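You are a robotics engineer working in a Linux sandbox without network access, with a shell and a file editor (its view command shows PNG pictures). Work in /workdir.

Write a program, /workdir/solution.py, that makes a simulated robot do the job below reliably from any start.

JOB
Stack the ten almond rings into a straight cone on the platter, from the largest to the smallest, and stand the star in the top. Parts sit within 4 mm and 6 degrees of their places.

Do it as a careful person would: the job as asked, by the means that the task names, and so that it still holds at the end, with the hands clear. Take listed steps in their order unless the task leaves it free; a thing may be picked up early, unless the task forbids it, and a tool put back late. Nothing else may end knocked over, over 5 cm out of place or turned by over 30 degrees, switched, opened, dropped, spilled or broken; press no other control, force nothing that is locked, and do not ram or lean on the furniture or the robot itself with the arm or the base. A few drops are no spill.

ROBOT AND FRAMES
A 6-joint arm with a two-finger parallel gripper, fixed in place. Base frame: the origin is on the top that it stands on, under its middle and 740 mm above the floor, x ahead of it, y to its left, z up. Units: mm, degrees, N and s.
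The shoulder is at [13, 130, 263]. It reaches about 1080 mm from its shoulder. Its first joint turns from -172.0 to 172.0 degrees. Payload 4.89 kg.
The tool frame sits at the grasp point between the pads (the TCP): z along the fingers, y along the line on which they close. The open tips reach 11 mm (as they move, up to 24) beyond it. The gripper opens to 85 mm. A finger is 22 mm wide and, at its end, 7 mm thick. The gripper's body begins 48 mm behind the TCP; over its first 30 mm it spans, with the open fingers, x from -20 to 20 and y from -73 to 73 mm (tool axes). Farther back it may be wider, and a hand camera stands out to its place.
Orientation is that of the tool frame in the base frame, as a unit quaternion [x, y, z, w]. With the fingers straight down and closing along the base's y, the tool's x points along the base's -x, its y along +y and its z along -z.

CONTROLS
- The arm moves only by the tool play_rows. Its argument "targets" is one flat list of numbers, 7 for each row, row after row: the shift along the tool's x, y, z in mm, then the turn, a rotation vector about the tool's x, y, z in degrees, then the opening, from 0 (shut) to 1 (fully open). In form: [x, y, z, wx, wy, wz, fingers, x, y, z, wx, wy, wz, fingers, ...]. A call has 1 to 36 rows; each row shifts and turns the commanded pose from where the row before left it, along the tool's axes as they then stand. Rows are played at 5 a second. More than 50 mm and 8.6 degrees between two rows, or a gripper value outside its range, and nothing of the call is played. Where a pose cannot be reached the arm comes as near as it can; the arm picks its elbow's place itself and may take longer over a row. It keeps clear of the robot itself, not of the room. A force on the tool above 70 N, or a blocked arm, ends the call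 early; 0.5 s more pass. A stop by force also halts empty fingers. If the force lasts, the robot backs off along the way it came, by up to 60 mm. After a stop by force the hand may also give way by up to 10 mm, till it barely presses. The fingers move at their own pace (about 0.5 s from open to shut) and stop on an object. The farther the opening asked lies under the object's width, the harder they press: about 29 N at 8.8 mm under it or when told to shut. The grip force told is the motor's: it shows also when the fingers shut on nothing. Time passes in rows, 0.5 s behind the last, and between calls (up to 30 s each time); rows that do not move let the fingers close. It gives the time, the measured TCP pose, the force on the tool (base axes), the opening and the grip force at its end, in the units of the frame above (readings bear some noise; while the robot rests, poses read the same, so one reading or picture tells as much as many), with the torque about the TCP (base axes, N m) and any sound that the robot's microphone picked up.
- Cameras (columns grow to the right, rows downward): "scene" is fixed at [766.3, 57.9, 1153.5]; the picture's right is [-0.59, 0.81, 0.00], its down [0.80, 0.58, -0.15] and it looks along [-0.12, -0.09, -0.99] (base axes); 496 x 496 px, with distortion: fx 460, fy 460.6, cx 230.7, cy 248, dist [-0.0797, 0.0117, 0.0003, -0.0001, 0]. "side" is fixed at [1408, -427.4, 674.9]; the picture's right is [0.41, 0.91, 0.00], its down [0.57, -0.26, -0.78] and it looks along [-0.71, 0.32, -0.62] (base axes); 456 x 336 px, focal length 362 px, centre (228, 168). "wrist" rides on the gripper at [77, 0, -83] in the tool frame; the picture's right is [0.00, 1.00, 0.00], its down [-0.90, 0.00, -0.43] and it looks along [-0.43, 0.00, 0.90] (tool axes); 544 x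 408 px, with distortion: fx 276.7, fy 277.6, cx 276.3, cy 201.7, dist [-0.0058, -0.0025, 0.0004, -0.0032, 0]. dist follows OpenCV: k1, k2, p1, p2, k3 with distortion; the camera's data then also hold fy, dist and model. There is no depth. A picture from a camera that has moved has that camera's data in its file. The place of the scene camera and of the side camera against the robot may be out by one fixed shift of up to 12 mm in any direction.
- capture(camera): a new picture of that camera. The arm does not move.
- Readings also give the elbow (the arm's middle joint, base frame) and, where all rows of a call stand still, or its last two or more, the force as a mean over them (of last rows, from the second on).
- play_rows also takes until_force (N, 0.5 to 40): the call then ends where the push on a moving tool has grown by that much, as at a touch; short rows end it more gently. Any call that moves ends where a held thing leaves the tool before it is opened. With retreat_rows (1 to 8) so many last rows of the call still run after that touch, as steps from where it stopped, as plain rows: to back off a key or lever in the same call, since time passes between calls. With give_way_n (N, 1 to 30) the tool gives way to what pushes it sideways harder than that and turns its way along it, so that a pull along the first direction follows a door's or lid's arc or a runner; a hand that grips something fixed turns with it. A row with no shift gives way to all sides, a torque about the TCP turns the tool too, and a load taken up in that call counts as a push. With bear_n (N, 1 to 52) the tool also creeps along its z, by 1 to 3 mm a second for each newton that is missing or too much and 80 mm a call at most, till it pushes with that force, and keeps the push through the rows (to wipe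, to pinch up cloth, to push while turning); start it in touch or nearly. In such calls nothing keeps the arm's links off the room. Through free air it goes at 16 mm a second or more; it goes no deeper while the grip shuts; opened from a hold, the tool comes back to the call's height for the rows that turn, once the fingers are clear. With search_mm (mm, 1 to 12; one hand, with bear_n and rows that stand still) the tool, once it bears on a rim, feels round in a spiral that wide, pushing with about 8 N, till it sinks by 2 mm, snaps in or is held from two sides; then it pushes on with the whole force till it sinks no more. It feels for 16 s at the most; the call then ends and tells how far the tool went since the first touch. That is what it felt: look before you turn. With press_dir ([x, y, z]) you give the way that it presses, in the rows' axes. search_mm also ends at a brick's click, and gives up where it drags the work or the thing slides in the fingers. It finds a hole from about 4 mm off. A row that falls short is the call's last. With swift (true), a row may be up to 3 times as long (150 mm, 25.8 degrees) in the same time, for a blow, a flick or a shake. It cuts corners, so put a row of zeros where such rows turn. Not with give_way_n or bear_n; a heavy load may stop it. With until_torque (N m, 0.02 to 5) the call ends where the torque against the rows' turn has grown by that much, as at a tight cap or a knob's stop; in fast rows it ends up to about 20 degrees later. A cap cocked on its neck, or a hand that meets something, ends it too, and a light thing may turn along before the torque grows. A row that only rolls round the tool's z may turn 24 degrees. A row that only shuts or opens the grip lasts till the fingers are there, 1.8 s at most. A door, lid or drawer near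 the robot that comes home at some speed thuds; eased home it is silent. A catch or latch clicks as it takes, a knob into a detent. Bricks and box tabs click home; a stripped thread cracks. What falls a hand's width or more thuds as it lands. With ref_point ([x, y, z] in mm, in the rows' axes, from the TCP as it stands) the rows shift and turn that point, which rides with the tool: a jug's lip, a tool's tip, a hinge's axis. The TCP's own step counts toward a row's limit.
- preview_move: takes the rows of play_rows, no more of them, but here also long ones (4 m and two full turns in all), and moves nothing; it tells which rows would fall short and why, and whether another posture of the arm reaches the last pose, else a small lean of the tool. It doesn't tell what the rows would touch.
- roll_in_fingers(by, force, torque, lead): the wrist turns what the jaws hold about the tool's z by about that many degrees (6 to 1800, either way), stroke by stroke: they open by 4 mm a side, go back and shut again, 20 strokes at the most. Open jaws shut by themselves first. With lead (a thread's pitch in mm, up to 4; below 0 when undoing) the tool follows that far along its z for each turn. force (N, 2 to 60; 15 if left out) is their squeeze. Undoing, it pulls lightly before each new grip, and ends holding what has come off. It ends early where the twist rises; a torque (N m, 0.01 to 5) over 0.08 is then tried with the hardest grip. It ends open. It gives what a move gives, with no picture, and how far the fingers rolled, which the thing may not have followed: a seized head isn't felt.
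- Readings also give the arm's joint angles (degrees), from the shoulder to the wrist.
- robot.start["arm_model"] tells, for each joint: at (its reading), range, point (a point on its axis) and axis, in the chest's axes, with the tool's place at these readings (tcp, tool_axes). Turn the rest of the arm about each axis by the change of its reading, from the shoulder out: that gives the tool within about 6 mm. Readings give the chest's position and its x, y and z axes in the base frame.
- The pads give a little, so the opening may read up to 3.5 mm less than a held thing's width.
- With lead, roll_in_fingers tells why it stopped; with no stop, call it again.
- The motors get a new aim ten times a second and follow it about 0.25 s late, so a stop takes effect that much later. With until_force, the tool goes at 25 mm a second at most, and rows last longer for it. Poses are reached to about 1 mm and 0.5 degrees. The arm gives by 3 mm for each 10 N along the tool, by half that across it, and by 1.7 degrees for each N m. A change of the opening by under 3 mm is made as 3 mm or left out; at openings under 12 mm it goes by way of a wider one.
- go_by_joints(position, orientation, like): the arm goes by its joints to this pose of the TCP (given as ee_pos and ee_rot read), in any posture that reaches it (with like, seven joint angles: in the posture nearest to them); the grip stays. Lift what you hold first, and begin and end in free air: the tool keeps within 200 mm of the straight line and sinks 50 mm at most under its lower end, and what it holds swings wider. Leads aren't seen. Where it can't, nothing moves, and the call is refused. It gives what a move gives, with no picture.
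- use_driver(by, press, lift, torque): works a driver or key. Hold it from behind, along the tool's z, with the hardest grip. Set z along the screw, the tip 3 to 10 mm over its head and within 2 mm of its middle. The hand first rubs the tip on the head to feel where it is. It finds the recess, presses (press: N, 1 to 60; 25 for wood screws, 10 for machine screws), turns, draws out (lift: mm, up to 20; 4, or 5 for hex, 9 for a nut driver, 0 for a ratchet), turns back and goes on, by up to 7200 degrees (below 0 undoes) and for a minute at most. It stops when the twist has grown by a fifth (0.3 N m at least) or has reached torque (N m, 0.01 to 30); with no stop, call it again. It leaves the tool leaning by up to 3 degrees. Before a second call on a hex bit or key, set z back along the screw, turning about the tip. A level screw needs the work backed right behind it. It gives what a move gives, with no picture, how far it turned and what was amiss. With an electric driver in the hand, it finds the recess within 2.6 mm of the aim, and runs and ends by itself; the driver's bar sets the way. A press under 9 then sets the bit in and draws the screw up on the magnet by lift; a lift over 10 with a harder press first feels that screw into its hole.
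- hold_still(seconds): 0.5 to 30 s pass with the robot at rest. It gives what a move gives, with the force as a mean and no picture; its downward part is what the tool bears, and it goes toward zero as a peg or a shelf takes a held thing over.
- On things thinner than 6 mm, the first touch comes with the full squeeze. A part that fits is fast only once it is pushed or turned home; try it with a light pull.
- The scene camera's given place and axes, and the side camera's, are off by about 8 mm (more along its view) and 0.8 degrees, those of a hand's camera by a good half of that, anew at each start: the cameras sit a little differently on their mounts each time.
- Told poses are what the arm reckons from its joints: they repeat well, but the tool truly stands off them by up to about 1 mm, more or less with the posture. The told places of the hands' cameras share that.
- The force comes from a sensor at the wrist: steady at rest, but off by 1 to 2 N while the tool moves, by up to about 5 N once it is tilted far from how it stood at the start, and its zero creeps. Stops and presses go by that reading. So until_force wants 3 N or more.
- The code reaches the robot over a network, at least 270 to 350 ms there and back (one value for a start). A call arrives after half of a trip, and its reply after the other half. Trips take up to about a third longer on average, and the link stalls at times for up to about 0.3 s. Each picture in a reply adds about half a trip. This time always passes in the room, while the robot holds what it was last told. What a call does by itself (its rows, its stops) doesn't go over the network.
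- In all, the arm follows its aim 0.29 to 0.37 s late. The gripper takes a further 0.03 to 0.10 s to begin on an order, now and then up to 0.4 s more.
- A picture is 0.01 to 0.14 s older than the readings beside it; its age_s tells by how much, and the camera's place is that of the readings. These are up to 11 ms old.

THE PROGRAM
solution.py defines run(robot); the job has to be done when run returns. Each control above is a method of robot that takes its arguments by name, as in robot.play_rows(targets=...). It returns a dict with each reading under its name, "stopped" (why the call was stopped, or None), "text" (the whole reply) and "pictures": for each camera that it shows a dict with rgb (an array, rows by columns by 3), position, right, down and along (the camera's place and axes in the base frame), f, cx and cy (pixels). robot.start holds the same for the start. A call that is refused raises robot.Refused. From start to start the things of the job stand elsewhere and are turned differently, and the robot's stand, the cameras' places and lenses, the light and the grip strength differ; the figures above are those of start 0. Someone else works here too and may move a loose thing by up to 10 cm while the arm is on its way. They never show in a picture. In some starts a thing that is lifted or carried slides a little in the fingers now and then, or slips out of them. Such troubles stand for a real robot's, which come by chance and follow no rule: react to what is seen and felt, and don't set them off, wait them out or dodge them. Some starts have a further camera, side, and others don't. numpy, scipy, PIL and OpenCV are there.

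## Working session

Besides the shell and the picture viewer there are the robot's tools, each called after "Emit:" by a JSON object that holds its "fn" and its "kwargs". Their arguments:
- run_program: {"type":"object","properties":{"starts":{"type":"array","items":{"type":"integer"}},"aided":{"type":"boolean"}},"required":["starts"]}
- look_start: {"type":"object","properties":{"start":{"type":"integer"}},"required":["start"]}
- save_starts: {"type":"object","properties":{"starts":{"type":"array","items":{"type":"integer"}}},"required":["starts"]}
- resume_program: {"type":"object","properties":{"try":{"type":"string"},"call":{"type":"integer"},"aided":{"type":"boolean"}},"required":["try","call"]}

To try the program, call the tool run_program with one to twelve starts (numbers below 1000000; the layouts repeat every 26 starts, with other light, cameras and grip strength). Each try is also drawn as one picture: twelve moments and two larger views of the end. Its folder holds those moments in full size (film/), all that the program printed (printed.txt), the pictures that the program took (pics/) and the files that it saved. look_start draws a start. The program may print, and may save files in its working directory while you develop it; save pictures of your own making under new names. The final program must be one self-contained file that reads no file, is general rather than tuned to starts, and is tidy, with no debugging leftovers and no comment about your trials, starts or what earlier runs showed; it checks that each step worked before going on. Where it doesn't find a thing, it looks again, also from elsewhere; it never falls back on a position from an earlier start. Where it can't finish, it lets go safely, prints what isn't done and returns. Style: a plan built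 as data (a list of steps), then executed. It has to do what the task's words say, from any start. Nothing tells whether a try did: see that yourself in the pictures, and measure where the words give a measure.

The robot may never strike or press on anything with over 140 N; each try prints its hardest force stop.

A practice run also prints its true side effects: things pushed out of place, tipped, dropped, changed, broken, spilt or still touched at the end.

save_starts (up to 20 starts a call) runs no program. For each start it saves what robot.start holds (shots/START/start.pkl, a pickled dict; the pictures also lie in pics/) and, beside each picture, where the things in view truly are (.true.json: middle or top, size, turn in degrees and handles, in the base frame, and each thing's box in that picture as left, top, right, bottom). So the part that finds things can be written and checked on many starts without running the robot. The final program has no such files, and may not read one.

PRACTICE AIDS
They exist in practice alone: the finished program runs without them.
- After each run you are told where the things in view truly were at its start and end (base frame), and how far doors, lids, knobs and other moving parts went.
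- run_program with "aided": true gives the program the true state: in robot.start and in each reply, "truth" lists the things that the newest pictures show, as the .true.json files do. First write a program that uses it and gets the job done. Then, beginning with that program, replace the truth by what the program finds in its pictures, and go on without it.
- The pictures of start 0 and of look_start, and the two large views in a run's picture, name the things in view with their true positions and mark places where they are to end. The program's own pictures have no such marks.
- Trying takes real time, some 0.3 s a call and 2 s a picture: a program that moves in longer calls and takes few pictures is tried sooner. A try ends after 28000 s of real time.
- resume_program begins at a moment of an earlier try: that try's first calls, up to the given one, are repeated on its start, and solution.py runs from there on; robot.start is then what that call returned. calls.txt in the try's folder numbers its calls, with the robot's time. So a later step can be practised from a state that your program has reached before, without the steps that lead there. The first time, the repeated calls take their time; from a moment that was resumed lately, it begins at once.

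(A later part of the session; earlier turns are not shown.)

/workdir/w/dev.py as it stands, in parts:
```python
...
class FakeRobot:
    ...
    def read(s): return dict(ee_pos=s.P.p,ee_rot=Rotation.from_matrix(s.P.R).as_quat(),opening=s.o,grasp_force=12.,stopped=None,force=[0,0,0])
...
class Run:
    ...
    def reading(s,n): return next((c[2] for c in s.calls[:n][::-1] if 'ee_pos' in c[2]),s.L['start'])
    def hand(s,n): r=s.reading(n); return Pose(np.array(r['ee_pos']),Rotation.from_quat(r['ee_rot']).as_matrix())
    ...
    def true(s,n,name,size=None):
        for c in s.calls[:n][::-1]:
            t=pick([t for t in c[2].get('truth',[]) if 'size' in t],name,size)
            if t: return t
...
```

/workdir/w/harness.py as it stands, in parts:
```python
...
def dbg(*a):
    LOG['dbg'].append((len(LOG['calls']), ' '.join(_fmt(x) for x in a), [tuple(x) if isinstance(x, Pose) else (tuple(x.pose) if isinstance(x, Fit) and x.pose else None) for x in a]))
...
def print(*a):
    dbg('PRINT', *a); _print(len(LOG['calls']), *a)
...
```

View /workdir/w/o.png

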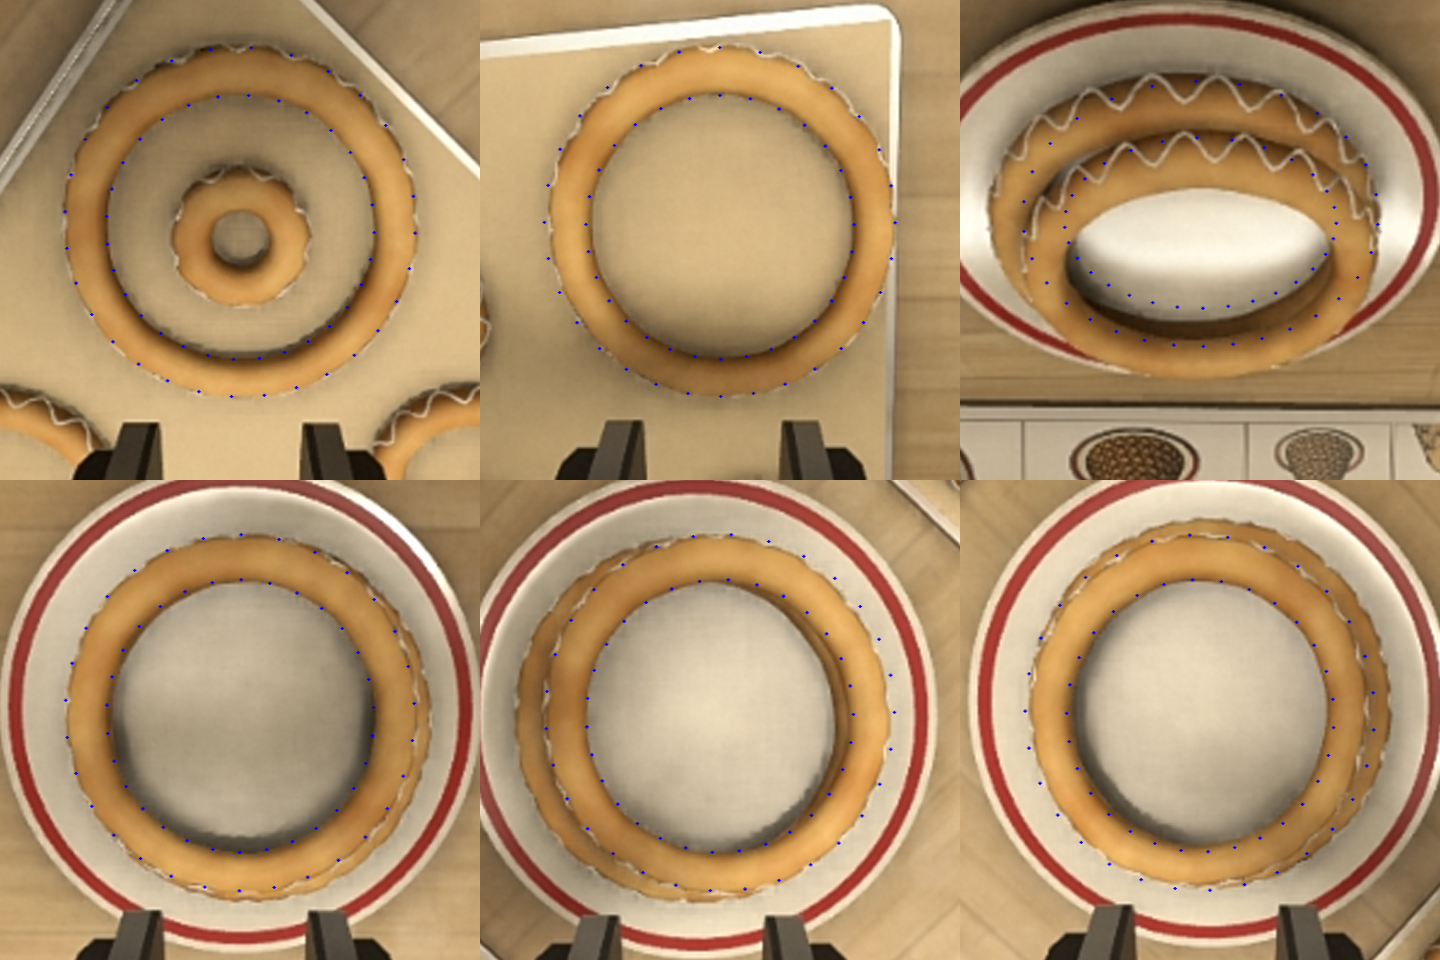

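```bash
cd /workdir/w && cat > t69.py <<'E'
exec(open('dev.py').read())
r=Run('82')
for n in list(range(56,70))+list(range(158,175))+list(range(256,273)):
    c=r.calls[n-1]; t=r.true(n,'alm',132); h=r.hand(n); rd=r.reading(n)
    if c[0]=='play_rows': print(n,'tcp',h.p,'ring',t['centre'],t['yaw'],t['tilt'],'in hand',(np.array(t['centre'])-h.p)@h.R,'asked %.1f'%(c[1]['targets'][-1]*85),rd['opening'],rd['grasp_force'],rd['force'],[l for l in c[2]['text'].split('\n') if 'sound' in l or 'dent' in l])
E
python3 t69.py
```

```text
56 tcp [420.   21.7  66.2] ring [391.0, -29.0, 10.0] 132.0 0 in hand [ -0.2  -58.62  55.97] asked 27.0 27.3 0.2 [-0.1, 0.2, 0.7] []
57 tcp [420.1  21.8  30.1] ring [391.0, -29.0, 10.0] 132.0 0 in hand [ -0.24 -58.62  19.87] asked 27.0 27.3 0.0 [0.1, -0.7, 0.6] []
58 tcp [420.1  21.8  30.2] ring [392.0, -29.0, 10.0] 132.0 0 in hand [ -1.1  -58.12  19.97] asked 12.7 15.0 7.7 [0.5, -0.3, 0.6] []
59 tcp [420.1  21.8  30.2] ring [392.0, -29.0, 10.0] 132.0 0 in hand [ -1.1  -58.12  19.97] asked 27.0 27.6 0.1 [0.5, -0.5, 0.4] []
60 tcp [420.1  21.9  30.2] ring [392.0, -29.0, 10.0] 132.0 0 in hand [ -1.13 -58.26  19.83] asked 11.5 15.0 12.4 [0.2, -0.1, 0.4] []
61 tcp [420.1  22.4  85.2] ring [392.0, -28.0, 65.0] 132.0 0 in hand [ -0.91 -57.81  19.86] asked 11.5 14.7 11.5 [0.5, -0.2, -0.4] []
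62 tcp [ 397.1 -154.1   95.5] ring [397.0, -212.0, 76.0] 162.0 0 in hand [  0.14 -57.86  19.62] asked 11.5 14.7 11.3 [-0.1, -0.4, -0.6] []
64 tcp [ 402.3 -315.2   75.1] ring [402.0, -374.0, 55.0] 161.0 0 in hand [ -0.09 -58.92  19.75] asked 11.5 14.7 11.9 [0.3, -0.2, -0.2] []
66 tcp [ 403.6 -315.2   55.2] ring [404.0, -374.0, 36.0] 162.0 0 in hand [ -0.24 -58.8   19.2 ] asked 11.5 14.7 11.8 [-0.1, 0.1, 0.3] []
67 tcp [ 403.1 -314.1   47.1] ring [403.0, -373.0, 28.0] 162.0 0 in hand [  0.18 -59.01  18.75] asked 11.5 14.7 11.7 [0.3, -0.3, 0.8] []
68 tcp [ 403.1 -314.1   47. ] ring [403.0, -373.0, 27.0] 162.0 0 in hand [  0.18 -59.02  19.65] asked 27.0 27.3 0.0 [-0.1, -0.5, 0.4] []
69 tcp [ 403.2 -313.9  122.2] ring [403.0, -373.0, 27.0] 162.0 0 in hand [ -0.32 -59.67  94.84] asked 27.0 27.3 0.0 [0.0, -0.3, -0.1] []
158 tcp [ 440.4 -408.7  184.2] ring [403.0, -373.0, 27.0] 162.0 0 in hand [  7.21  -1.55 165.32] asked 27.0 27.3 0.1 [0.2, -0.1, -0.1] []
159 tcp [ 418.6 -428.6   95.9] ring [403.0, -373.0, 27.0] 162.0 0 in hand [-0.36 57.69 68.95] asked 27.0 27.3 0.0 [0.0, 0.8, 0.4] []
160 tcp [ 418.7 -428.8   82.6] ring [403.0, -373.0, 27.0] 162.0 0 in hand [-0.24 57.92 55.65] asked 27.0 27.3 0.0 [-0.3, 0.3, 0.3] []
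161 tcp [ 418.3 -428.4   46.7] ring [403.0, -373.0, 27.0] 162.0 0 in hand [-0.31 57.46 19.75] asked 27.0 27.3 0.1 [0.2, -0.1, 1.3] []
162 tcp [ 418.3 -428.5   46.7] ring [402.0, -373.0, 27.0] 163.0 0 in hand [ 0.62 57.86 19.64] asked 12.7 22.8 1.9 [0.0, 0.0, 1.0] []
163 tcp [ 418.3 -428.5   46.6] ring [402.0, -374.0, 27.0] 163.0 0 in hand [ 0.89 56.9  19.54] asked 27.0 27.3 0.2 [0.0, -0.1, 1.1] []
164 tcp [ 418.3 -428.5   46.6] ring [402.0, -374.0, 27.0] 163.0 0 in hand [ 1.01 56.9  19.54] asked 10.7 13.3 7.8 [0.0, -0.1, 0.7] []
165 tcp [ 418.3 -428.5   46.6] ring [402.0, -374.0, 27.0] 163.0 0 in hand [ 1.01 56.9  19.54] asked 27.0 27.6 0.0 [-0.2, -0.4, 0.8] []
166 tcp [ 418.3 -428.4   46.7] ring [402.0, -373.0, 27.0] 163.0 0 in hand [ 0.76 57.76 19.64] asked 9.8 13.3 10.8 [-0.3, -0.4, 0.5] []
167 tcp [ 418.2 -428.4  102. ] ring [402.0, -373.0, 83.0] 163.0 0 in hand [ 0.67 57.74 18.94] asked 9.8 13.3 10.9 [-0.5, 0.0, -1.2] []
168 tcp [ 579.1 -222.    90.2] ring [564.0, -167.0, 71.0] 163.0 0 in hand [-0.28 57.02 19.24] asked 9.8 13.3 10.5 [0.0, -1.0, 0.2] []
169 tcp [ 579.1 -222.3   55. ] ring [564.0, -167.0, 36.0] 163.0 0 in hand [-0.36 57.31 19.04] asked 9.8 13.3 10.5 [0.2, -0.2, -0.5] []
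170 tcp [ 580.1 -222.9   29.9] ring [564.0, -168.0, 11.0] 163.0 0 in hand [ 0.72 57.19 18.95] asked 9.8 13.3 10.4 [0.2, -0.5, 0.6] []
171 tcp [ 579.8 -222.6   34.1] ring [564.0, -168.0, 15.0] 163.0 0 in hand [ 0.55 56.79 19.25] asked 9.8 13.3 10.9 [0.6, 0.1, -1.0] []
172 tcp [ 579.7 -222.6   29.7] ring [564.0, -168.0, 10.0] 163.0 0 in hand [ 0.35 56.94 19.31] asked 9.8 13.3 11.1 [0.7, -0.2, 0.4] []
173 tcp [ 579.7 -222.6   29.6] ring [564.0, -168.0, 10.0] 163.0 0 in hand [ 0.35 56.94 19.21] asked 27.0 27.3 0.2 [0.4, -0.3, 0.2] []
174 tcp [ 579.4 -222.8  104.6] ring [564.0, -168.0, 10.0] 163.0 0 in hand [-0.67 57.57 94.21] asked 27.0 27.3 0.2 [0.4, 0.2, -0.2] []
257 tcp [ 551.4 -100.4   68.6] ring [536.0, -155.0, 10.0] 163.0 0 in hand [  1.72 -56.13  59.15] asked 27.0 26.9 0.0 [-0.2, -0.3, 0.7] []
258 tcp [ 549.7 -100.4   31.6] ring [536.0, -155.0, 10.0] 163.0 0 in hand [ -0.54 -56.06  22.19] asked 27.0 26.9 0.0 [0.5, 0.0, 0.6] []
259 tcp [ 549.7 -100.4   31.7] ring [536.0, -151.0, 10.0] 162.0 0 in hand [  0.54 -52.2   22.22] asked 12.7 14.7 5.9 [0.2, -0.3, 0.7] []
260 tcp [ 549.7 -100.4   31.6] ring [536.0, -151.0, 10.0] 162.0 0 in hand [  0.54 -52.2   22.12] asked 27.0 27.6 0.0 [0.3, -0.2, 0.7] []
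261 tcp [ 549.6 -100.3   31.7] ring [537.0, -149.0, 10.0] 162.0 0 in hand [ -0.09 -50.12  22.12] asked 11.1 14.3 12.4 [0.0, -0.5, 0.3] []
262 tcp [ 550.7 -100.5   87.7] ring [538.0, -149.0, 66.0] 162.0 0 in hand [  0.06 -49.95  22.12] asked 11.1 14.7 12.6 [0.7, -0.7, -0.9] []
263 tcp [ 528.4 -193.3   96.1] ring [493.0, -229.0, 76.0] 132.0 2 in hand [  0.38 -49.44  22.06] asked 11.1 14.7 12.6 [0.2, 0.3, -0.7] []
265 tcp [ 442.6 -330.4   75.1] ring [407.0, -366.0, 55.0] 132.0 1 in hand [  0.66 -49.69  21.66] asked 11.1 14.7 12.6 [0.4, 0.0, -0.4] []
267 tcp [ 443.1 -329.4   56.6] ring [407.0, -365.0, 36.0] 132.0 1 in hand [  1.02 -50.03  22.16] asked 11.1 14.7 12.4 [0.4, -0.8, 0.0] []
268 tcp [ 443.4 -329.7   48.6] ring [407.0, -365.0, 27.0] 131.0 0 in hand [  0.86 -49.91  23.35] asked 11.1 14.7 12.7 [-0.2, 0.4, 0.2] []
269 tcp [ 443.4 -329.7   48.6] ring [407.0, -365.0, 27.0] 131.0 0 in hand [  0.86 -49.91  23.35] asked 27.0 26.9 0.2 [-0.1, 0.3, 0.1] []
270 tcp [ 443.2 -329.1  124. ] ring [407.0, -365.0, 27.0] 131.0 0 in hand [  1.65 -47.44  98.76] asked 27.0 26.9 0.0 [0.1, -0.3, -0.2] []
271 tcp [ 438.3 -408.6  182.9] ring [407.0, -365.0, 27.0] 131.0 0 in hand [  8.32   8.28 164.46] asked 27.0 26.9 0.1 [0.7, -1.0, -0.6] []
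```

```bash
cd /workdir/w && cat > t70.py <<'E'
exec(open('ana2.py').read().split('import re')[0])
N=0; rows=[]
for d in sorted(glob.glob('/workdir/runs/01[4-9]_*')+glob.glob('/workdir/runs/02*')):
    r=Run(d); count={}
    G=r.dbg('grasp')
    for g,nx in zip(G,G[1:]+[(10**6,)]):
        gs=[x for x in r.dbg('grip') if g[0]<x[0]<=nx[0]]
        if not gs: continue
        n=gs[-1][0]; h=r.hand(n); ts=[t for t in r.calls[n-1][2].get('truth',[]) if t['name'].startswith('alm')]
        w=float(g[1].split()[-1])
        if w!=15 or not ts: continue
        loc=[((np.array(t['centre'])-h.p)@h.R,t) for t in ts]
        loc=[(p,t) for p,t in loc if abs(p[0])<12 and abs(p[2]-20)<7 and abs(abs(p[1])-(t['size'][0]-15)/2)<12]
        if not loc: continue
        p,t=loc[0]; D=t['size'][0]; count[D]=count.get(D,0)+1; e=abs(p[1])-(D-15)/2; N+=1
        F=[tuple(map(float,x[1].split()[-3:])) for x in gs]; rows.append((count[D],e,F[-1][1],F[-1][2],len(F),D))
        odd=any(o>15-pi+5 for pi,o,f in F)
        if abs(e)>2.3 or odd: print(d[-12:],n,D,'nth',count[D],'e %.1f'%e,'ODD' if odd else '',F)
rows=np.array(rows)
for k in range(1,5):
    x=rows[rows[:,0]==k]; print(k,len(x),x[:,1].mean().round(2),x[:,1].std().round(2),x[:,2].mean().round(2))
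E
python3 t70.py
```

```text
/014_start57 65 132.0 nth 1 e 0.0 ODD [(2.3, 14.0, 2.6), (4.3, 14.0, 5.6), (5.9, 13.5, 8.4), (7.0, 13.5, 12.7)]
/014_start57 109 112.0 nth 1 e -1.2 ODD [(2.3, 15.1, 4.8), (4.1, 15.1, 8.6), (5.1, 15.1, 11.1)]
/014_start57 131 102.0 nth 1 e -0.8 ODD [(2.3, 15.7, 5.0), (4.1, 15.7, 8.7), (5.0, 15.1, 11.3)]
/014_start57 153 92.0 nth 1 e -1.4 ODD [(2.3, 15.9, 5.4), (4.0, 15.7, 8.7), (4.9, 15.7, 12.3)]
/014_start57 175 82.0 nth 1 e -1.2 ODD [(2.3, 16.5, 7.1), (3.6, 16.5, 8.9), (4.5, 15.9, 11.3)]
/018_start71 96 132.0 nth 2 e -0.2 ODD [(3.2, 15.5, 7.5), (5.2, 15.1, 11.9), (6.3, 15.1, 14.2)]
020_start109 110 112.0 nth 1 e -0.9 ODD [(2.3, 15.6, 6.4), (3.8, 15.6, 9.0), (4.7, 15.6, 11.2)]
020_start109 139 102.0 nth 1 e -0.8 ODD [(2.3, 15.6, 5.2), (4.0, 15.1, 8.7), (5.0, 15.1, 11.2)]
020_start109 162 92.0 nth 1 e -1.8 ODD [(2.3, 15.6, 6.7), (3.7, 15.6, 9.0), (4.6, 15.6, 11.2)]
/023_start78 121 132.0 nth 2 e -1.0 ODD [(3.2, 14.8, 9.8), (4.8, 14.8, 12.4), (5.8, 14.4, 17.2)]
/023_start78 192 112.0 nth 2 e -0.5 ODD [(3.2, 15.2, 10.1), (4.7, 14.8, 13.0), (5.6, 14.8, 15.7)]
/023_start78 220 112.0 nth 3 e -0.2 ODD [(3.2, 15.2, 10.9), (4.5, 15.2, 13.2), (5.4, 15.2, 14.0)]
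/023_start78 321 82.0 nth 2 e -0.7 ODD [(3.2, 16.0, 13.1), (4.1, 16.0, 13.6)]
/023_start85 135 112.0 nth 2 e -1.3 ODD [(3.2, 14.8, 8.3), (5.1, 14.8, 10.7), (6.5, 14.4, 15.5)]
/023_start85 169 112.0 nth 3 e -0.3 ODD [(3.2, 15.6, 8.7), (5.0, 15.2, 13.2), (5.9, 15.2, 20.9), (5.0, 15.2, 12.8), (5.9, 15.2, 21.4), (5.0, 15.2, 13.5)]
/023_start85 201 112.0 nth 4 e -0.3 ODD [(3.2, 15.6, 9.0), (5.0, 15.2, 12.9), (5.9, 15.2, 20.3)]
024_start101 110 122.0 nth 2 e -0.8 ODD [(3.2, 14.0, 4.7), (5.2, 14.0, 8.7), (6.6, 13.5, 13.2), (7.0, 13.5, 15.4)]
024_start101 140 122.0 nth 3 e -0.3 ODD [(3.2, 15.6, 7.7), (5.2, 15.1, 13.5), (5.8, 15.1, 13.4), (6.2, 15.1, 13.7)]
024_start101 203 112.0 nth 2 e -0.4 ODD [(3.2, 15.6, 7.4), (5.2, 15.1, 13.3), (5.8, 15.1, 13.1), (6.3, 15.1, 13.2), (6.6, 15.1, 15.9)]
024_start101 232 102.0 nth 1 e -0.6 ODD [(2.3, 15.6, 6.4), (3.8, 15.6, 8.8), (4.5, 15.6, 10.5)]
024_start104 106 132.0 nth 2 e -0.5 ODD [(3.2, 14.8, 6.9), (5.2, 14.5, 13.0), (5.9, 14.5, 13.3), (6.3, 14.5, 13.4), (6.7, 14.5, 14.2)]
024_start104 138 132.0 nth 3 e -1.0 ODD [(3.2, 14.8, 6.1), (5.2, 14.5, 12.6), (5.9, 14.5, 13.7)]
024_start104 214 122.0 nth 3 e -0.9 ODD [(3.2, 14.5, 6.3), (5.2, 13.9, 11.1), (6.2, 13.9, 14.3)]
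024_start104 296 102.0 nth 2 e -0.5 ODD [(3.2, 15.6, 8.8), (5.0, 15.1, 15.0)]
/024_start98 111 122.0 nth 1 e -0.5 ODD [(2.3, 15.1, 3.5), (4.3, 14.8, 7.2), (5.3, 14.8, 10.5)]
/024_start98 165 112.0 nth 2 e -0.2 ODD [(3.2, 15.1, 7.2), (5.2, 15.1, 10.7), (6.2, 14.8, 11.6), (6.9, 14.8, 14.9)]
/024_start98 193 112.0 nth 3 e -0.6 ODD [(3.2, 15.6, 7.5), (5.2, 15.1, 12.8), (5.9, 15.1, 13.7)]
/024_start98 222 102.0 nth 1 e -0.1 ODD [(2.3, 15.6, 5.7), (3.9, 15.6, 9.0), (4.6, 15.6, 12.4)]
/024_start98 269 92.0 nth 1 e -1.5 ODD [(2.3, 16.0, 5.7), (3.9, 15.6, 9.2), (4.6, 15.6, 12.2)]
025_start103 213 112.0 nth 4 e -0.7 ODD [(3.2, 15.7, 7.8), (5.2, 15.0, 12.4), (6.0, 15.0, 11.5), (6.6, 15.0, 14.1)]
025_start103 244 102.0 nth 1 e -0.9 ODD [(2.3, 15.7, 6.5), (3.7, 15.7, 7.8), (4.6, 15.7, 9.5), (5.0, 15.7, 11.1)]
/025_start82 166 132.0 nth 2 e -0.7 ODD [(2.3, 22.8, 1.9), (4.3, 13.3, 7.8), (5.2, 13.3, 10.8)]
/025_start82 261 132.0 nth 3 e -8.4  [(2.3, 14.7, 5.9), (3.9, 14.3, 12.4)]
/025_start82 371 132.0 nth 4 e -7.5  [(2.3, 13.3, 3.0), (4.3, 13.3, 8.0), (5.1, 13.3, 11.1)]
/025_start82 408 132.0 nth 5 e -2.8  [(2.3, 13.3, 0.2), (4.3, 13.6, 9.6)]
/025_start82 428 132.0 nth 6 e -6.4  [(2.3, 13.3, 2.6), (4.3, 12.9, 9.1), (5.0, 12.2, 10.9)]
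/025_start82 459 132.0 nth 7 e -6.4  [(2.3, 14.3, 7.6), (3.5, 14.3, 11.5)]
/025_start82 485 132.0 nth 8 e -8.1  [(2.3, 14.3, 5.0), (4.1, 13.6, 14.3)]
/025_start82 518 132.0 nth 9 e -7.1  [(2.3, 13.3, 0.8), (4.3, 13.3, 7.8), (5.2, 13.3, 11.7)]
/025_start82 546 132.0 nth 10 e -9.0  [(2.3, 13.6, 2.1), (4.3, 12.9, 7.3), (5.2, 12.9, 10.5)]
/025_start82 577 132.0 nth 11 e -8.7  [(2.3, 14.3, 6.8), (3.7, 14.0, 13.0)]
/025_start82 603 132.0 nth 12 e -6.1  [(2.3, 14.3, 5.4), (4.0, 14.3, 13.2)]
/025_start82 636 132.0 nth 13 e -8.0  [(2.3, 13.6, 3.9), (4.3, 13.3, 9.5), (4.9, 12.9, 9.7)]
/025_start82 664 132.0 nth 14 e -7.7  [(2.3, 13.6, 3.0), (4.3, 13.3, 7.4), (5.2, 13.3, 11.1)]
/025_start82 684 132.0 nth 15 e -6.9  [(2.3, 13.3, 1.2), (4.3, 12.9, 7.6), (5.2, 12.9, 11.7)]
/025_start82 715 132.0 nth 16 e -9.3  [(2.3, 14.3, 7.8), (3.5, 14.3, 12.0)]
/025_start82 741 132.0 nth 17 e -7.6  [(2.3, 14.0, 3.9), (4.3, 13.6, 12.4)]
/025_start82 772 132.0 nth 18 e -9.3  [(2.3, 14.3, 4.2), (4.3, 13.6, 10.4)]
/025_start82 800 132.0 nth 19 e -8.8  [(2.3, 14.0, 5.6), (3.9, 13.6, 9.4), (4.5, 14.0, 12.9)]
1 241 -0.82 0.53 15.01
2 35 -0.87 0.59 14.74
3 18 -0.97 1.85 14.96
4 5 -1.96 2.77 14.64
```

```bash
cd /workdir/w && wc -l parts/*.py && cat build.sh && cat parts/00_head.py parts/10_view.py
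```

```text
  146 parts/00_head.py
  152 parts/10_view.py
  379 parts/20_find.py
  150 parts/30_room.py
  160 parts/40_arm.py
  104 parts/50_grasp.py
  516 parts/60_job.py
 1607 total
#!/bin/bash
cd /workdir
if [ "$1" = final ]; then cat w/parts/*.py | grep -v '# DBG$' > solution.py; else cat w/parts/*.py w/harness.py $1 > solution.py; fi
python3 -m py_compile solution.py && wc -l solution.py
"""Stack ten almond rings into a cone on the platter and stand the star in its top.

The hand camera, calibrated on the platter's red band, finds the parts and measures each one
just before it is gripped, in the fingers, and after it is set down.
Lengths are in mm, angles in degrees, and places in the robot's base frame.
"""
import itertools
from collections import namedtuple
from contextlib import suppress

import cv2
import numpy as np
from scipy.ndimage import gaussian_filter, gaussian_filter1d
from scipy.optimize import least_squares, minimize
from scipy.spatial.transform import Rotation

# The parts.
DIAMETERS = list(range(142, 51, -10))
WALL, RING_HEIGHT = 15.0, 13.0
SHEET_TOP, RING_REST = 4.0, 10.5
PLATTER_RADIUS, PLATTER_FLOOR, PLATTER_RIM = 95.0, 8.0, 15.0
RIM_RADIUS, BAND_RADIUS, BAND_HEIGHT = 96.5, 89.3, 12.4
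CARD_WIDTH, CARD_HEIGHT = 420.0, 265.0
CARD_FRONT, CARD_TOP = -96.0, 55.0
CARD_CORNERS = ((-CARD_WIDTH / 2, CARD_FRONT, 0), (CARD_WIDTH / 2, CARD_FRONT, 0),
                (CARD_WIDTH / 2, CARD_TOP, CARD_HEIGHT), (-CARD_WIDTH / 2, CARD_TOP, CARD_HEIGHT))
TABLE_LENGTH, TABLE_FRONT, PLATTER_FORWARD = 1200.0, -400.0, 135.0
RACK_SIDES, RACK_FRONT, FREE_BESIDE = (-205.0, 280.0), 432.0, 240.0
PEG_RADIUS, PEG_LENGTH = 9.5, 12.0
COLLAR_RADIUS, COLLAR_MIDDLE, COLLAR_TOP = 17.0, 16.3, 20.7
STAR_MIDDLE, STAR_RADIUS, STAR_NOTCH, STAR_THICKNESS = 43.5, 21.0, 9.4, 4.3
BEVEL = 0.6
TOPPER = "topper"

# The robot.
SHOULDER, BASE_PLATE = np.array([60.0, 0.0, 263.0]), np.array([150.0, 185.0, 110.0])
SWIVELS, LEAST_LEANS, SPANS = (-103, 20, 28, 70, 118), (-45, -45, -15, -14, 4), (161.0, 812.0)
UPPER_ARM, FOREARM, WRIST_LINK, WRIST_OFFSET, TOOL_LENGTH = 425.0, 392.0, 100.0, 134.0, 242.1
CAMERA, SIGHT_SLANT = np.array([77.0, 0.0, -83.0]), 16.0
FULL_OPENING, FINGER_WIDTH = 85.0, 22.0
OWN_MARGIN, ARM_MARGIN, TRAVEL_MARGIN, ELBOW_ROOM = 32.0, 25.0, 15.0, 5.0

# The way of working.
TABLE_PLACES = ((500, 0), (550, -50), (550, 50), (850, 0))
SEARCH_PLACES = ((370, 0), (370, 180), (0, 0), (640, 0), (640, 180), (400, -50), (400, -130), (400, 50), (400, 130))
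CARD_SIGHTS = (((-120, 560, 15), (-50, 520, 20), (20, 600, 5), (80, 520, 15), (140, 560, 15)),
               ((150, 620, 20), (90, 640, 5), (30, 560, 20), (-30, 640, 10), (-90, 580, 20), (-150, 620, 10)))
CLOSE_SIGHTS = ((130, 240, 15), (70, 330, 35), (20, 420, 0), (-20, 220, 10), (-70, 300, 35), (-130, 280, 5))
SHIFT_SLACK, RING_SLACK, TOPPER_SLACK = (10, 10, 0, 0, 0, 0), (6, 6, 2, 2, 2, 0), (4, 4, 4, 6, 6, 6)
SURE = (0.6, 0.45)
SEATING_LEANS, MOVING_LEANS = (0, 5, 10, 15, 20), (0, 7, 14, 21, 28, 35, 42, 50)
SQUEEZE, SQUEEZE_SPAN, FIRMER = 13.0, 3.5, 4.0
SEATED, ASTRAY, LEVEL = 2.2, 3.4, 5.0
CONE_CHECKS = (112, 82, 52, TOPPER)
ATTEMPTS = 8

UP = np.array([0.0, 0.0, 1.0])

Pose = namedtuple("Pose", "p R")


class Trouble(Exception):
    """A step did not go as it should."""


class NoWay(Trouble):
    """The arm has no free way to where it should go."""


# ---------------------------------------------------------------- geometry

def unit(v):
    return v / np.linalg.norm(v, axis=-1, keepdims=True)


def turn(axis, degrees):
    return Rotation.from_rotvec(np.radians(degrees) * np.asarray(axis, float)).as_matrix()


def heading(degrees):
    a = np.radians(degrees)
    return np.stack([np.cos(a), np.sin(a), np.zeros_like(a)], -1)


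def bearing(v):
    return float(np.degrees(np.arctan2(v[1], v[0])))


def angle_between(a, b):
    return float(np.degrees(np.arctan2(np.linalg.norm(np.cross(a, b)), a @ b)))


def swing(a, b):
    """The shortest turn that takes direction a to direction b."""
    axis = np.cross(a, b)
    size = np.linalg.norm(axis)
    return np.eye(3) if size < 1e-9 else turn(axis / size, angle_between(a, b))


def tilt_of(pose):
    return angle_between(pose.R[:, 2], UP)


def apart(a, b):
    """Horizontal distance."""
    return float(np.hypot(a[0] - b[0], a[1] - b[1]))


def at_height(p, z):
    return np.array([p[0], p[1], z], float)


def compose(a, b):
    return Pose(a.p + a.R @ b.p, a.R @ b.R)


def inverse(a):
    return Pose(-a.R.T @ a.p, a.R.T)


def shifted(pose, by):
    return Pose(pose.p + by, pose.R)


def raised(pose, by):
    return shifted(pose, by * UP)


def nudged(pose, by, frame):
    """The pose turned about a frame's origin by the rotation vector by[3:] and shifted by by[:3], in its axes."""
    return compose(compose(frame, Pose(by[:3], turn(by[3:], 1))), compose(inverse(frame), pose))


def hand_axes(yaw, pitch=0.0):
    """Fingers down with the camera behind them as seen along yaw; pitch leans them towards it."""
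    return turn(UP, yaw) @ np.diag([-1.0, 1.0, -1.0]) @ turn([0, 1, 0], pitch)


def tip_reach(opening):
    """How far the fingertips stand beyond the TCP at this opening."""
    return np.sqrt(57.15 ** 2 - (opening / 2 - 5.7) ** 2) - 33.0


def box_corners(xs, ys, zs):
    return np.array(list(itertools.product(xs, ys, zs)), float)


# ---------------------------------------------------------------- pictures

class View:
    """A picture, its camera, and colour ratios that do not change with light and shade.

    Its contrast is the share of the ratios' usual steps that is left where much of it is blown out.
    """

    def __init__(self, picture):
        self.lens = picture
        self.rgb = cv2.GaussianBlur(np.asarray(picture["rgb"], np.float32), (0, 0), 0.7)
        logs = np.log(self.rgb + 6.0)
        self.warm = logs[..., 0] - logs[..., 2]
        self.red = logs[..., 0] - logs[..., 1]
        self.yellow = logs[..., 1] - logs[..., 2]
        self.light = logs.mean(-1)
        damped = np.log(self.rgb + 0.35 * np.percentile(self.rgb[..., 0], 80))
        self.crust = damped[..., 0] - damped[..., 2]
        self.shade = -cv2.morphologyEx(self.light, cv2.MORPH_OPEN, np.ones((5, 5)))
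        axes = np.array([picture["right"], picture["down"], picture["along"]], float).T
        self.told = Pose(np.array(picture["position"], float), Rotation.from_matrix(axes).as_matrix())
        self.pose = self.told
        self.hand = None
        self.clear = np.ones(self.warm.shape, np.float32)
        self.contrast = max(0.3, 1 - 2 * (self.rgb[..., 0] > 252).mean())

    def correct(self, fix):
        """Apply the hand camera's mounting error: a shift and a turn in its own axes."""
        self.pose = compose(self.told, Pose(fix[:3], turn(fix[3:], 1)))

    def mask_hand(self, hand, opening):
        """Leave out the part of a hand camera's picture that the fingers fill."""
        self.hand = hand
        half, tip = opening / 2, tip_reach(opening)
        for side in (-1, 1):
            pad = box_corners((-12, 12), (side * (half - 1.5), side * (half + 9)), (tip + 1.5, tip - 40))
            back = box_corners((-12, 12), (side * (half + 17),), (tip - 18, tip - 40))
            knuckle = box_corners((-19, 19), (side * (half - 1.5), side * (half + 26)), (tip - 38,))
            root = box_corners((-21, 21), (0, side * 76), (-66,))
            for part in (np.vstack([pad, back]), np.vstack([knuckle, root])):
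                pixels = self.project(hand.p + part @ hand.R.T)
                cv2.fillConvexPoly(self.clear, cv2.convexHull(np.round(pixels).astype(np.int32)), 0.0)

    def project(self, points):
        local = (points - self.pose.p) @ self.pose.R
        depth = np.maximum(local[..., 2], 1e-3)
        x, y = np.clip(local[..., 0] / depth, -3, 3), np.clip(local[..., 1] / depth, -3, 3)
        k1, k2, p1, p2, k3 = self.lens.get("dist", np.zeros(5))
        r2 = np.minimum(x * x + y * y, 2.0)
        radial = 1 + r2 * (k1 + r2 * (k2 + r2 * k3))
        u = x * radial + 2 * p1 * x * y + p2 * (r2 + 2 * x * x)
        v = y * radial + 2 * p2 * x * y + p1 * (r2 + 2 * y * y)
        f = self.lens["f"]
        return np.stack([f * u + self.lens["cx"], self.lens.get("fy", f) * v + self.lens["cy"]], -1)

    def on_plane(self, pixels, z):
        """Where the rays through these pixels meet the level plane at height z."""
        f = self.lens["f"]
        matrix = np.array([[f, 0, self.lens["cx"]], [0, self.lens.get("fy", f), self.lens["cy"]], [0, 0, 1]])
        pixels = np.asarray(pixels, float).reshape(-1, 1, 2)
        flat = cv2.undistortPoints(pixels, matrix, np.array(self.lens.get("dist", np.zeros(5)), float))[:, 0]
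        rays = np.column_stack([flat, np.ones(len(flat))]) @ self.pose.R.T
        return self.pose.p + rays * ((z - self.pose.p[2]) / np.minimum(rays[:, 2], -1e-3))[:, None]

    def sample(self, image, pixels):
        grid = np.ascontiguousarray(pixels.reshape((-1, 1, 2) if pixels.ndim == 2 else pixels.shape), np.float32)
        values = cv2.remap(image, grid, None, cv2.INTER_LINEAR, borderMode=cv2.BORDER_CONSTANT)
        return values.reshape(pixels.shape[:-1] + image.shape[2:])

    def sees(self, pixels):
        return self.sample(self.clear, pixels) > 0.99

    def pixels_per_mm(self, point):
        return self.lens["f"] / max((point - self.pose.p) @ self.pose.R[:, 2], 1.0)


class Plan:
    """A picture redrawn as seen from straight above, on a square grid at height z."""

    def __init__(self, view, middle, reach, z, step):
        ticks = np.arange(-reach, reach + step / 2, step)
        x, y = np.meshgrid(middle[0] + ticks, middle[1] + ticks)
        self.points = np.stack([x, y, np.full_like(x, z)], -1)
        self.view, self.step = view, step
        self.pixels = view.project(self.points)
        self.seen = view.sees(self.pixels).astype(np.float32)

    def circle_means(self, image, radius, width, sectors):
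        """For each cell, the image's mean on each sector of a circle round it (NaN if unseen)."""
        size = int((radius + width) / self.step) + 2
        x, y = np.meshgrid(*[np.arange(-size, size + 1) * self.step] * 2)
        band = np.clip((width / 2 - abs(np.hypot(x, y) - radius)) / self.step + 0.5, 0, 1)
        sector = np.floor(np.arctan2(y, x) / (2 * np.pi) * sectors) % sectors
        values = self.view.sample(image, self.pixels) * self.seen
        means = []
        for k in range(sectors):
            kernel = (band * (sector == k)).astype(np.float32)
            kernel /= kernel.sum()
            total, share = (cv2.filter2D(m, -1, kernel, borderType=cv2.BORDER_CONSTANT) for m in (values, self.seen))
            means.append(np.where(share > 0.6, total / np.maximum(share, 0.6), np.nan))
        return np.array(means)

    def peaks(self, score, least, spacing):
        """The score's local maxima above least, as (score, place), best first."""
        score = score.astype(np.float32)
        size = 2 * int(spacing / self.step) + 1
        top = (score >= cv2.dilate(score, np.ones((size, size), np.uint8))) & (score > least)
        return sorted(zip(score[top].tolist(), self.points[top]), key=lambda peak: -peak[0])


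Trace = namedtuple("Trace", "view index pixels normals tried")


def trace(view, image, points, along, inward, reach, least, ridge=0.0):
    """Look across a model's outline, up to reach mm, for a rise of the image towards its inside.

    With ridge (a width in mm) it looks for a bright line instead.
    """
    pixels = view.project(points)
    tangents = view.project(points + 0.5 * along) - pixels
    normals = unit(tangents[:, ::-1] * [1, -1] + 1e-9)
    normals *= np.sign(((view.project(points + 0.5 * inward) - pixels) * normals).sum(1))[:, None]
    scale = view.pixels_per_mm(points.mean(0))
    span = max(reach * scale, 1.5)
    blur = max(ridge * scale / 3, 0.8)
    steps = np.arange(-span - 3 * blur, span + 3 * blur + 0.25, 0.5)
    lines = pixels[:, None] + steps[:, None] * normals[:, None]
    profile = view.sample(image, lines)
    if ridge:
        response = (gaussian_filter1d(profile, 2 * blur, mode="nearest")
                    - gaussian_filter1d(profile, 5 * blur, mode="nearest"))
    else:
        response = gaussian_filter1d(profile, 2 * blur, order=1, mode="nearest") * 7 * blur
    best = np.argmax(response * (abs(steps) <= span) * (1 - 0.4 * (steps / span) ** 2), 1).clip(1, len(steps) - 2)
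    rows = np.arange(len(points))
    before, peak, after = (response[rows, best + k] for k in (-1, 0, 1))
    offset = steps[best] + 0.25 * ((before - after) / np.minimum(before - 2 * peak + after, -1e-6)).clip(-2, 2)
    tried = view.sees(lines)[:, abs(steps) <= span + 1].all(1)
    found = np.flatnonzero(tried & (peak > least * view.contrast) & (abs(offset) < span))
    return Trace(view, found, (pixels + offset[:, None] * normals)[found], normals[found], int(tried.sum()))


def misses(found, points):
    """By how many pixels the model's points miss the traced outline."""
    return ((found.view.project(points[found.index]) - found.pixels) * found.normals).sum(1)


def softened(errors, scale=0.7):
    """Residuals whose squares make a Cauchy loss, so that stray edges count for little."""
    return np.sign(errors) * scale * np.sqrt(np.log1p((errors / scale) ** 2))
```

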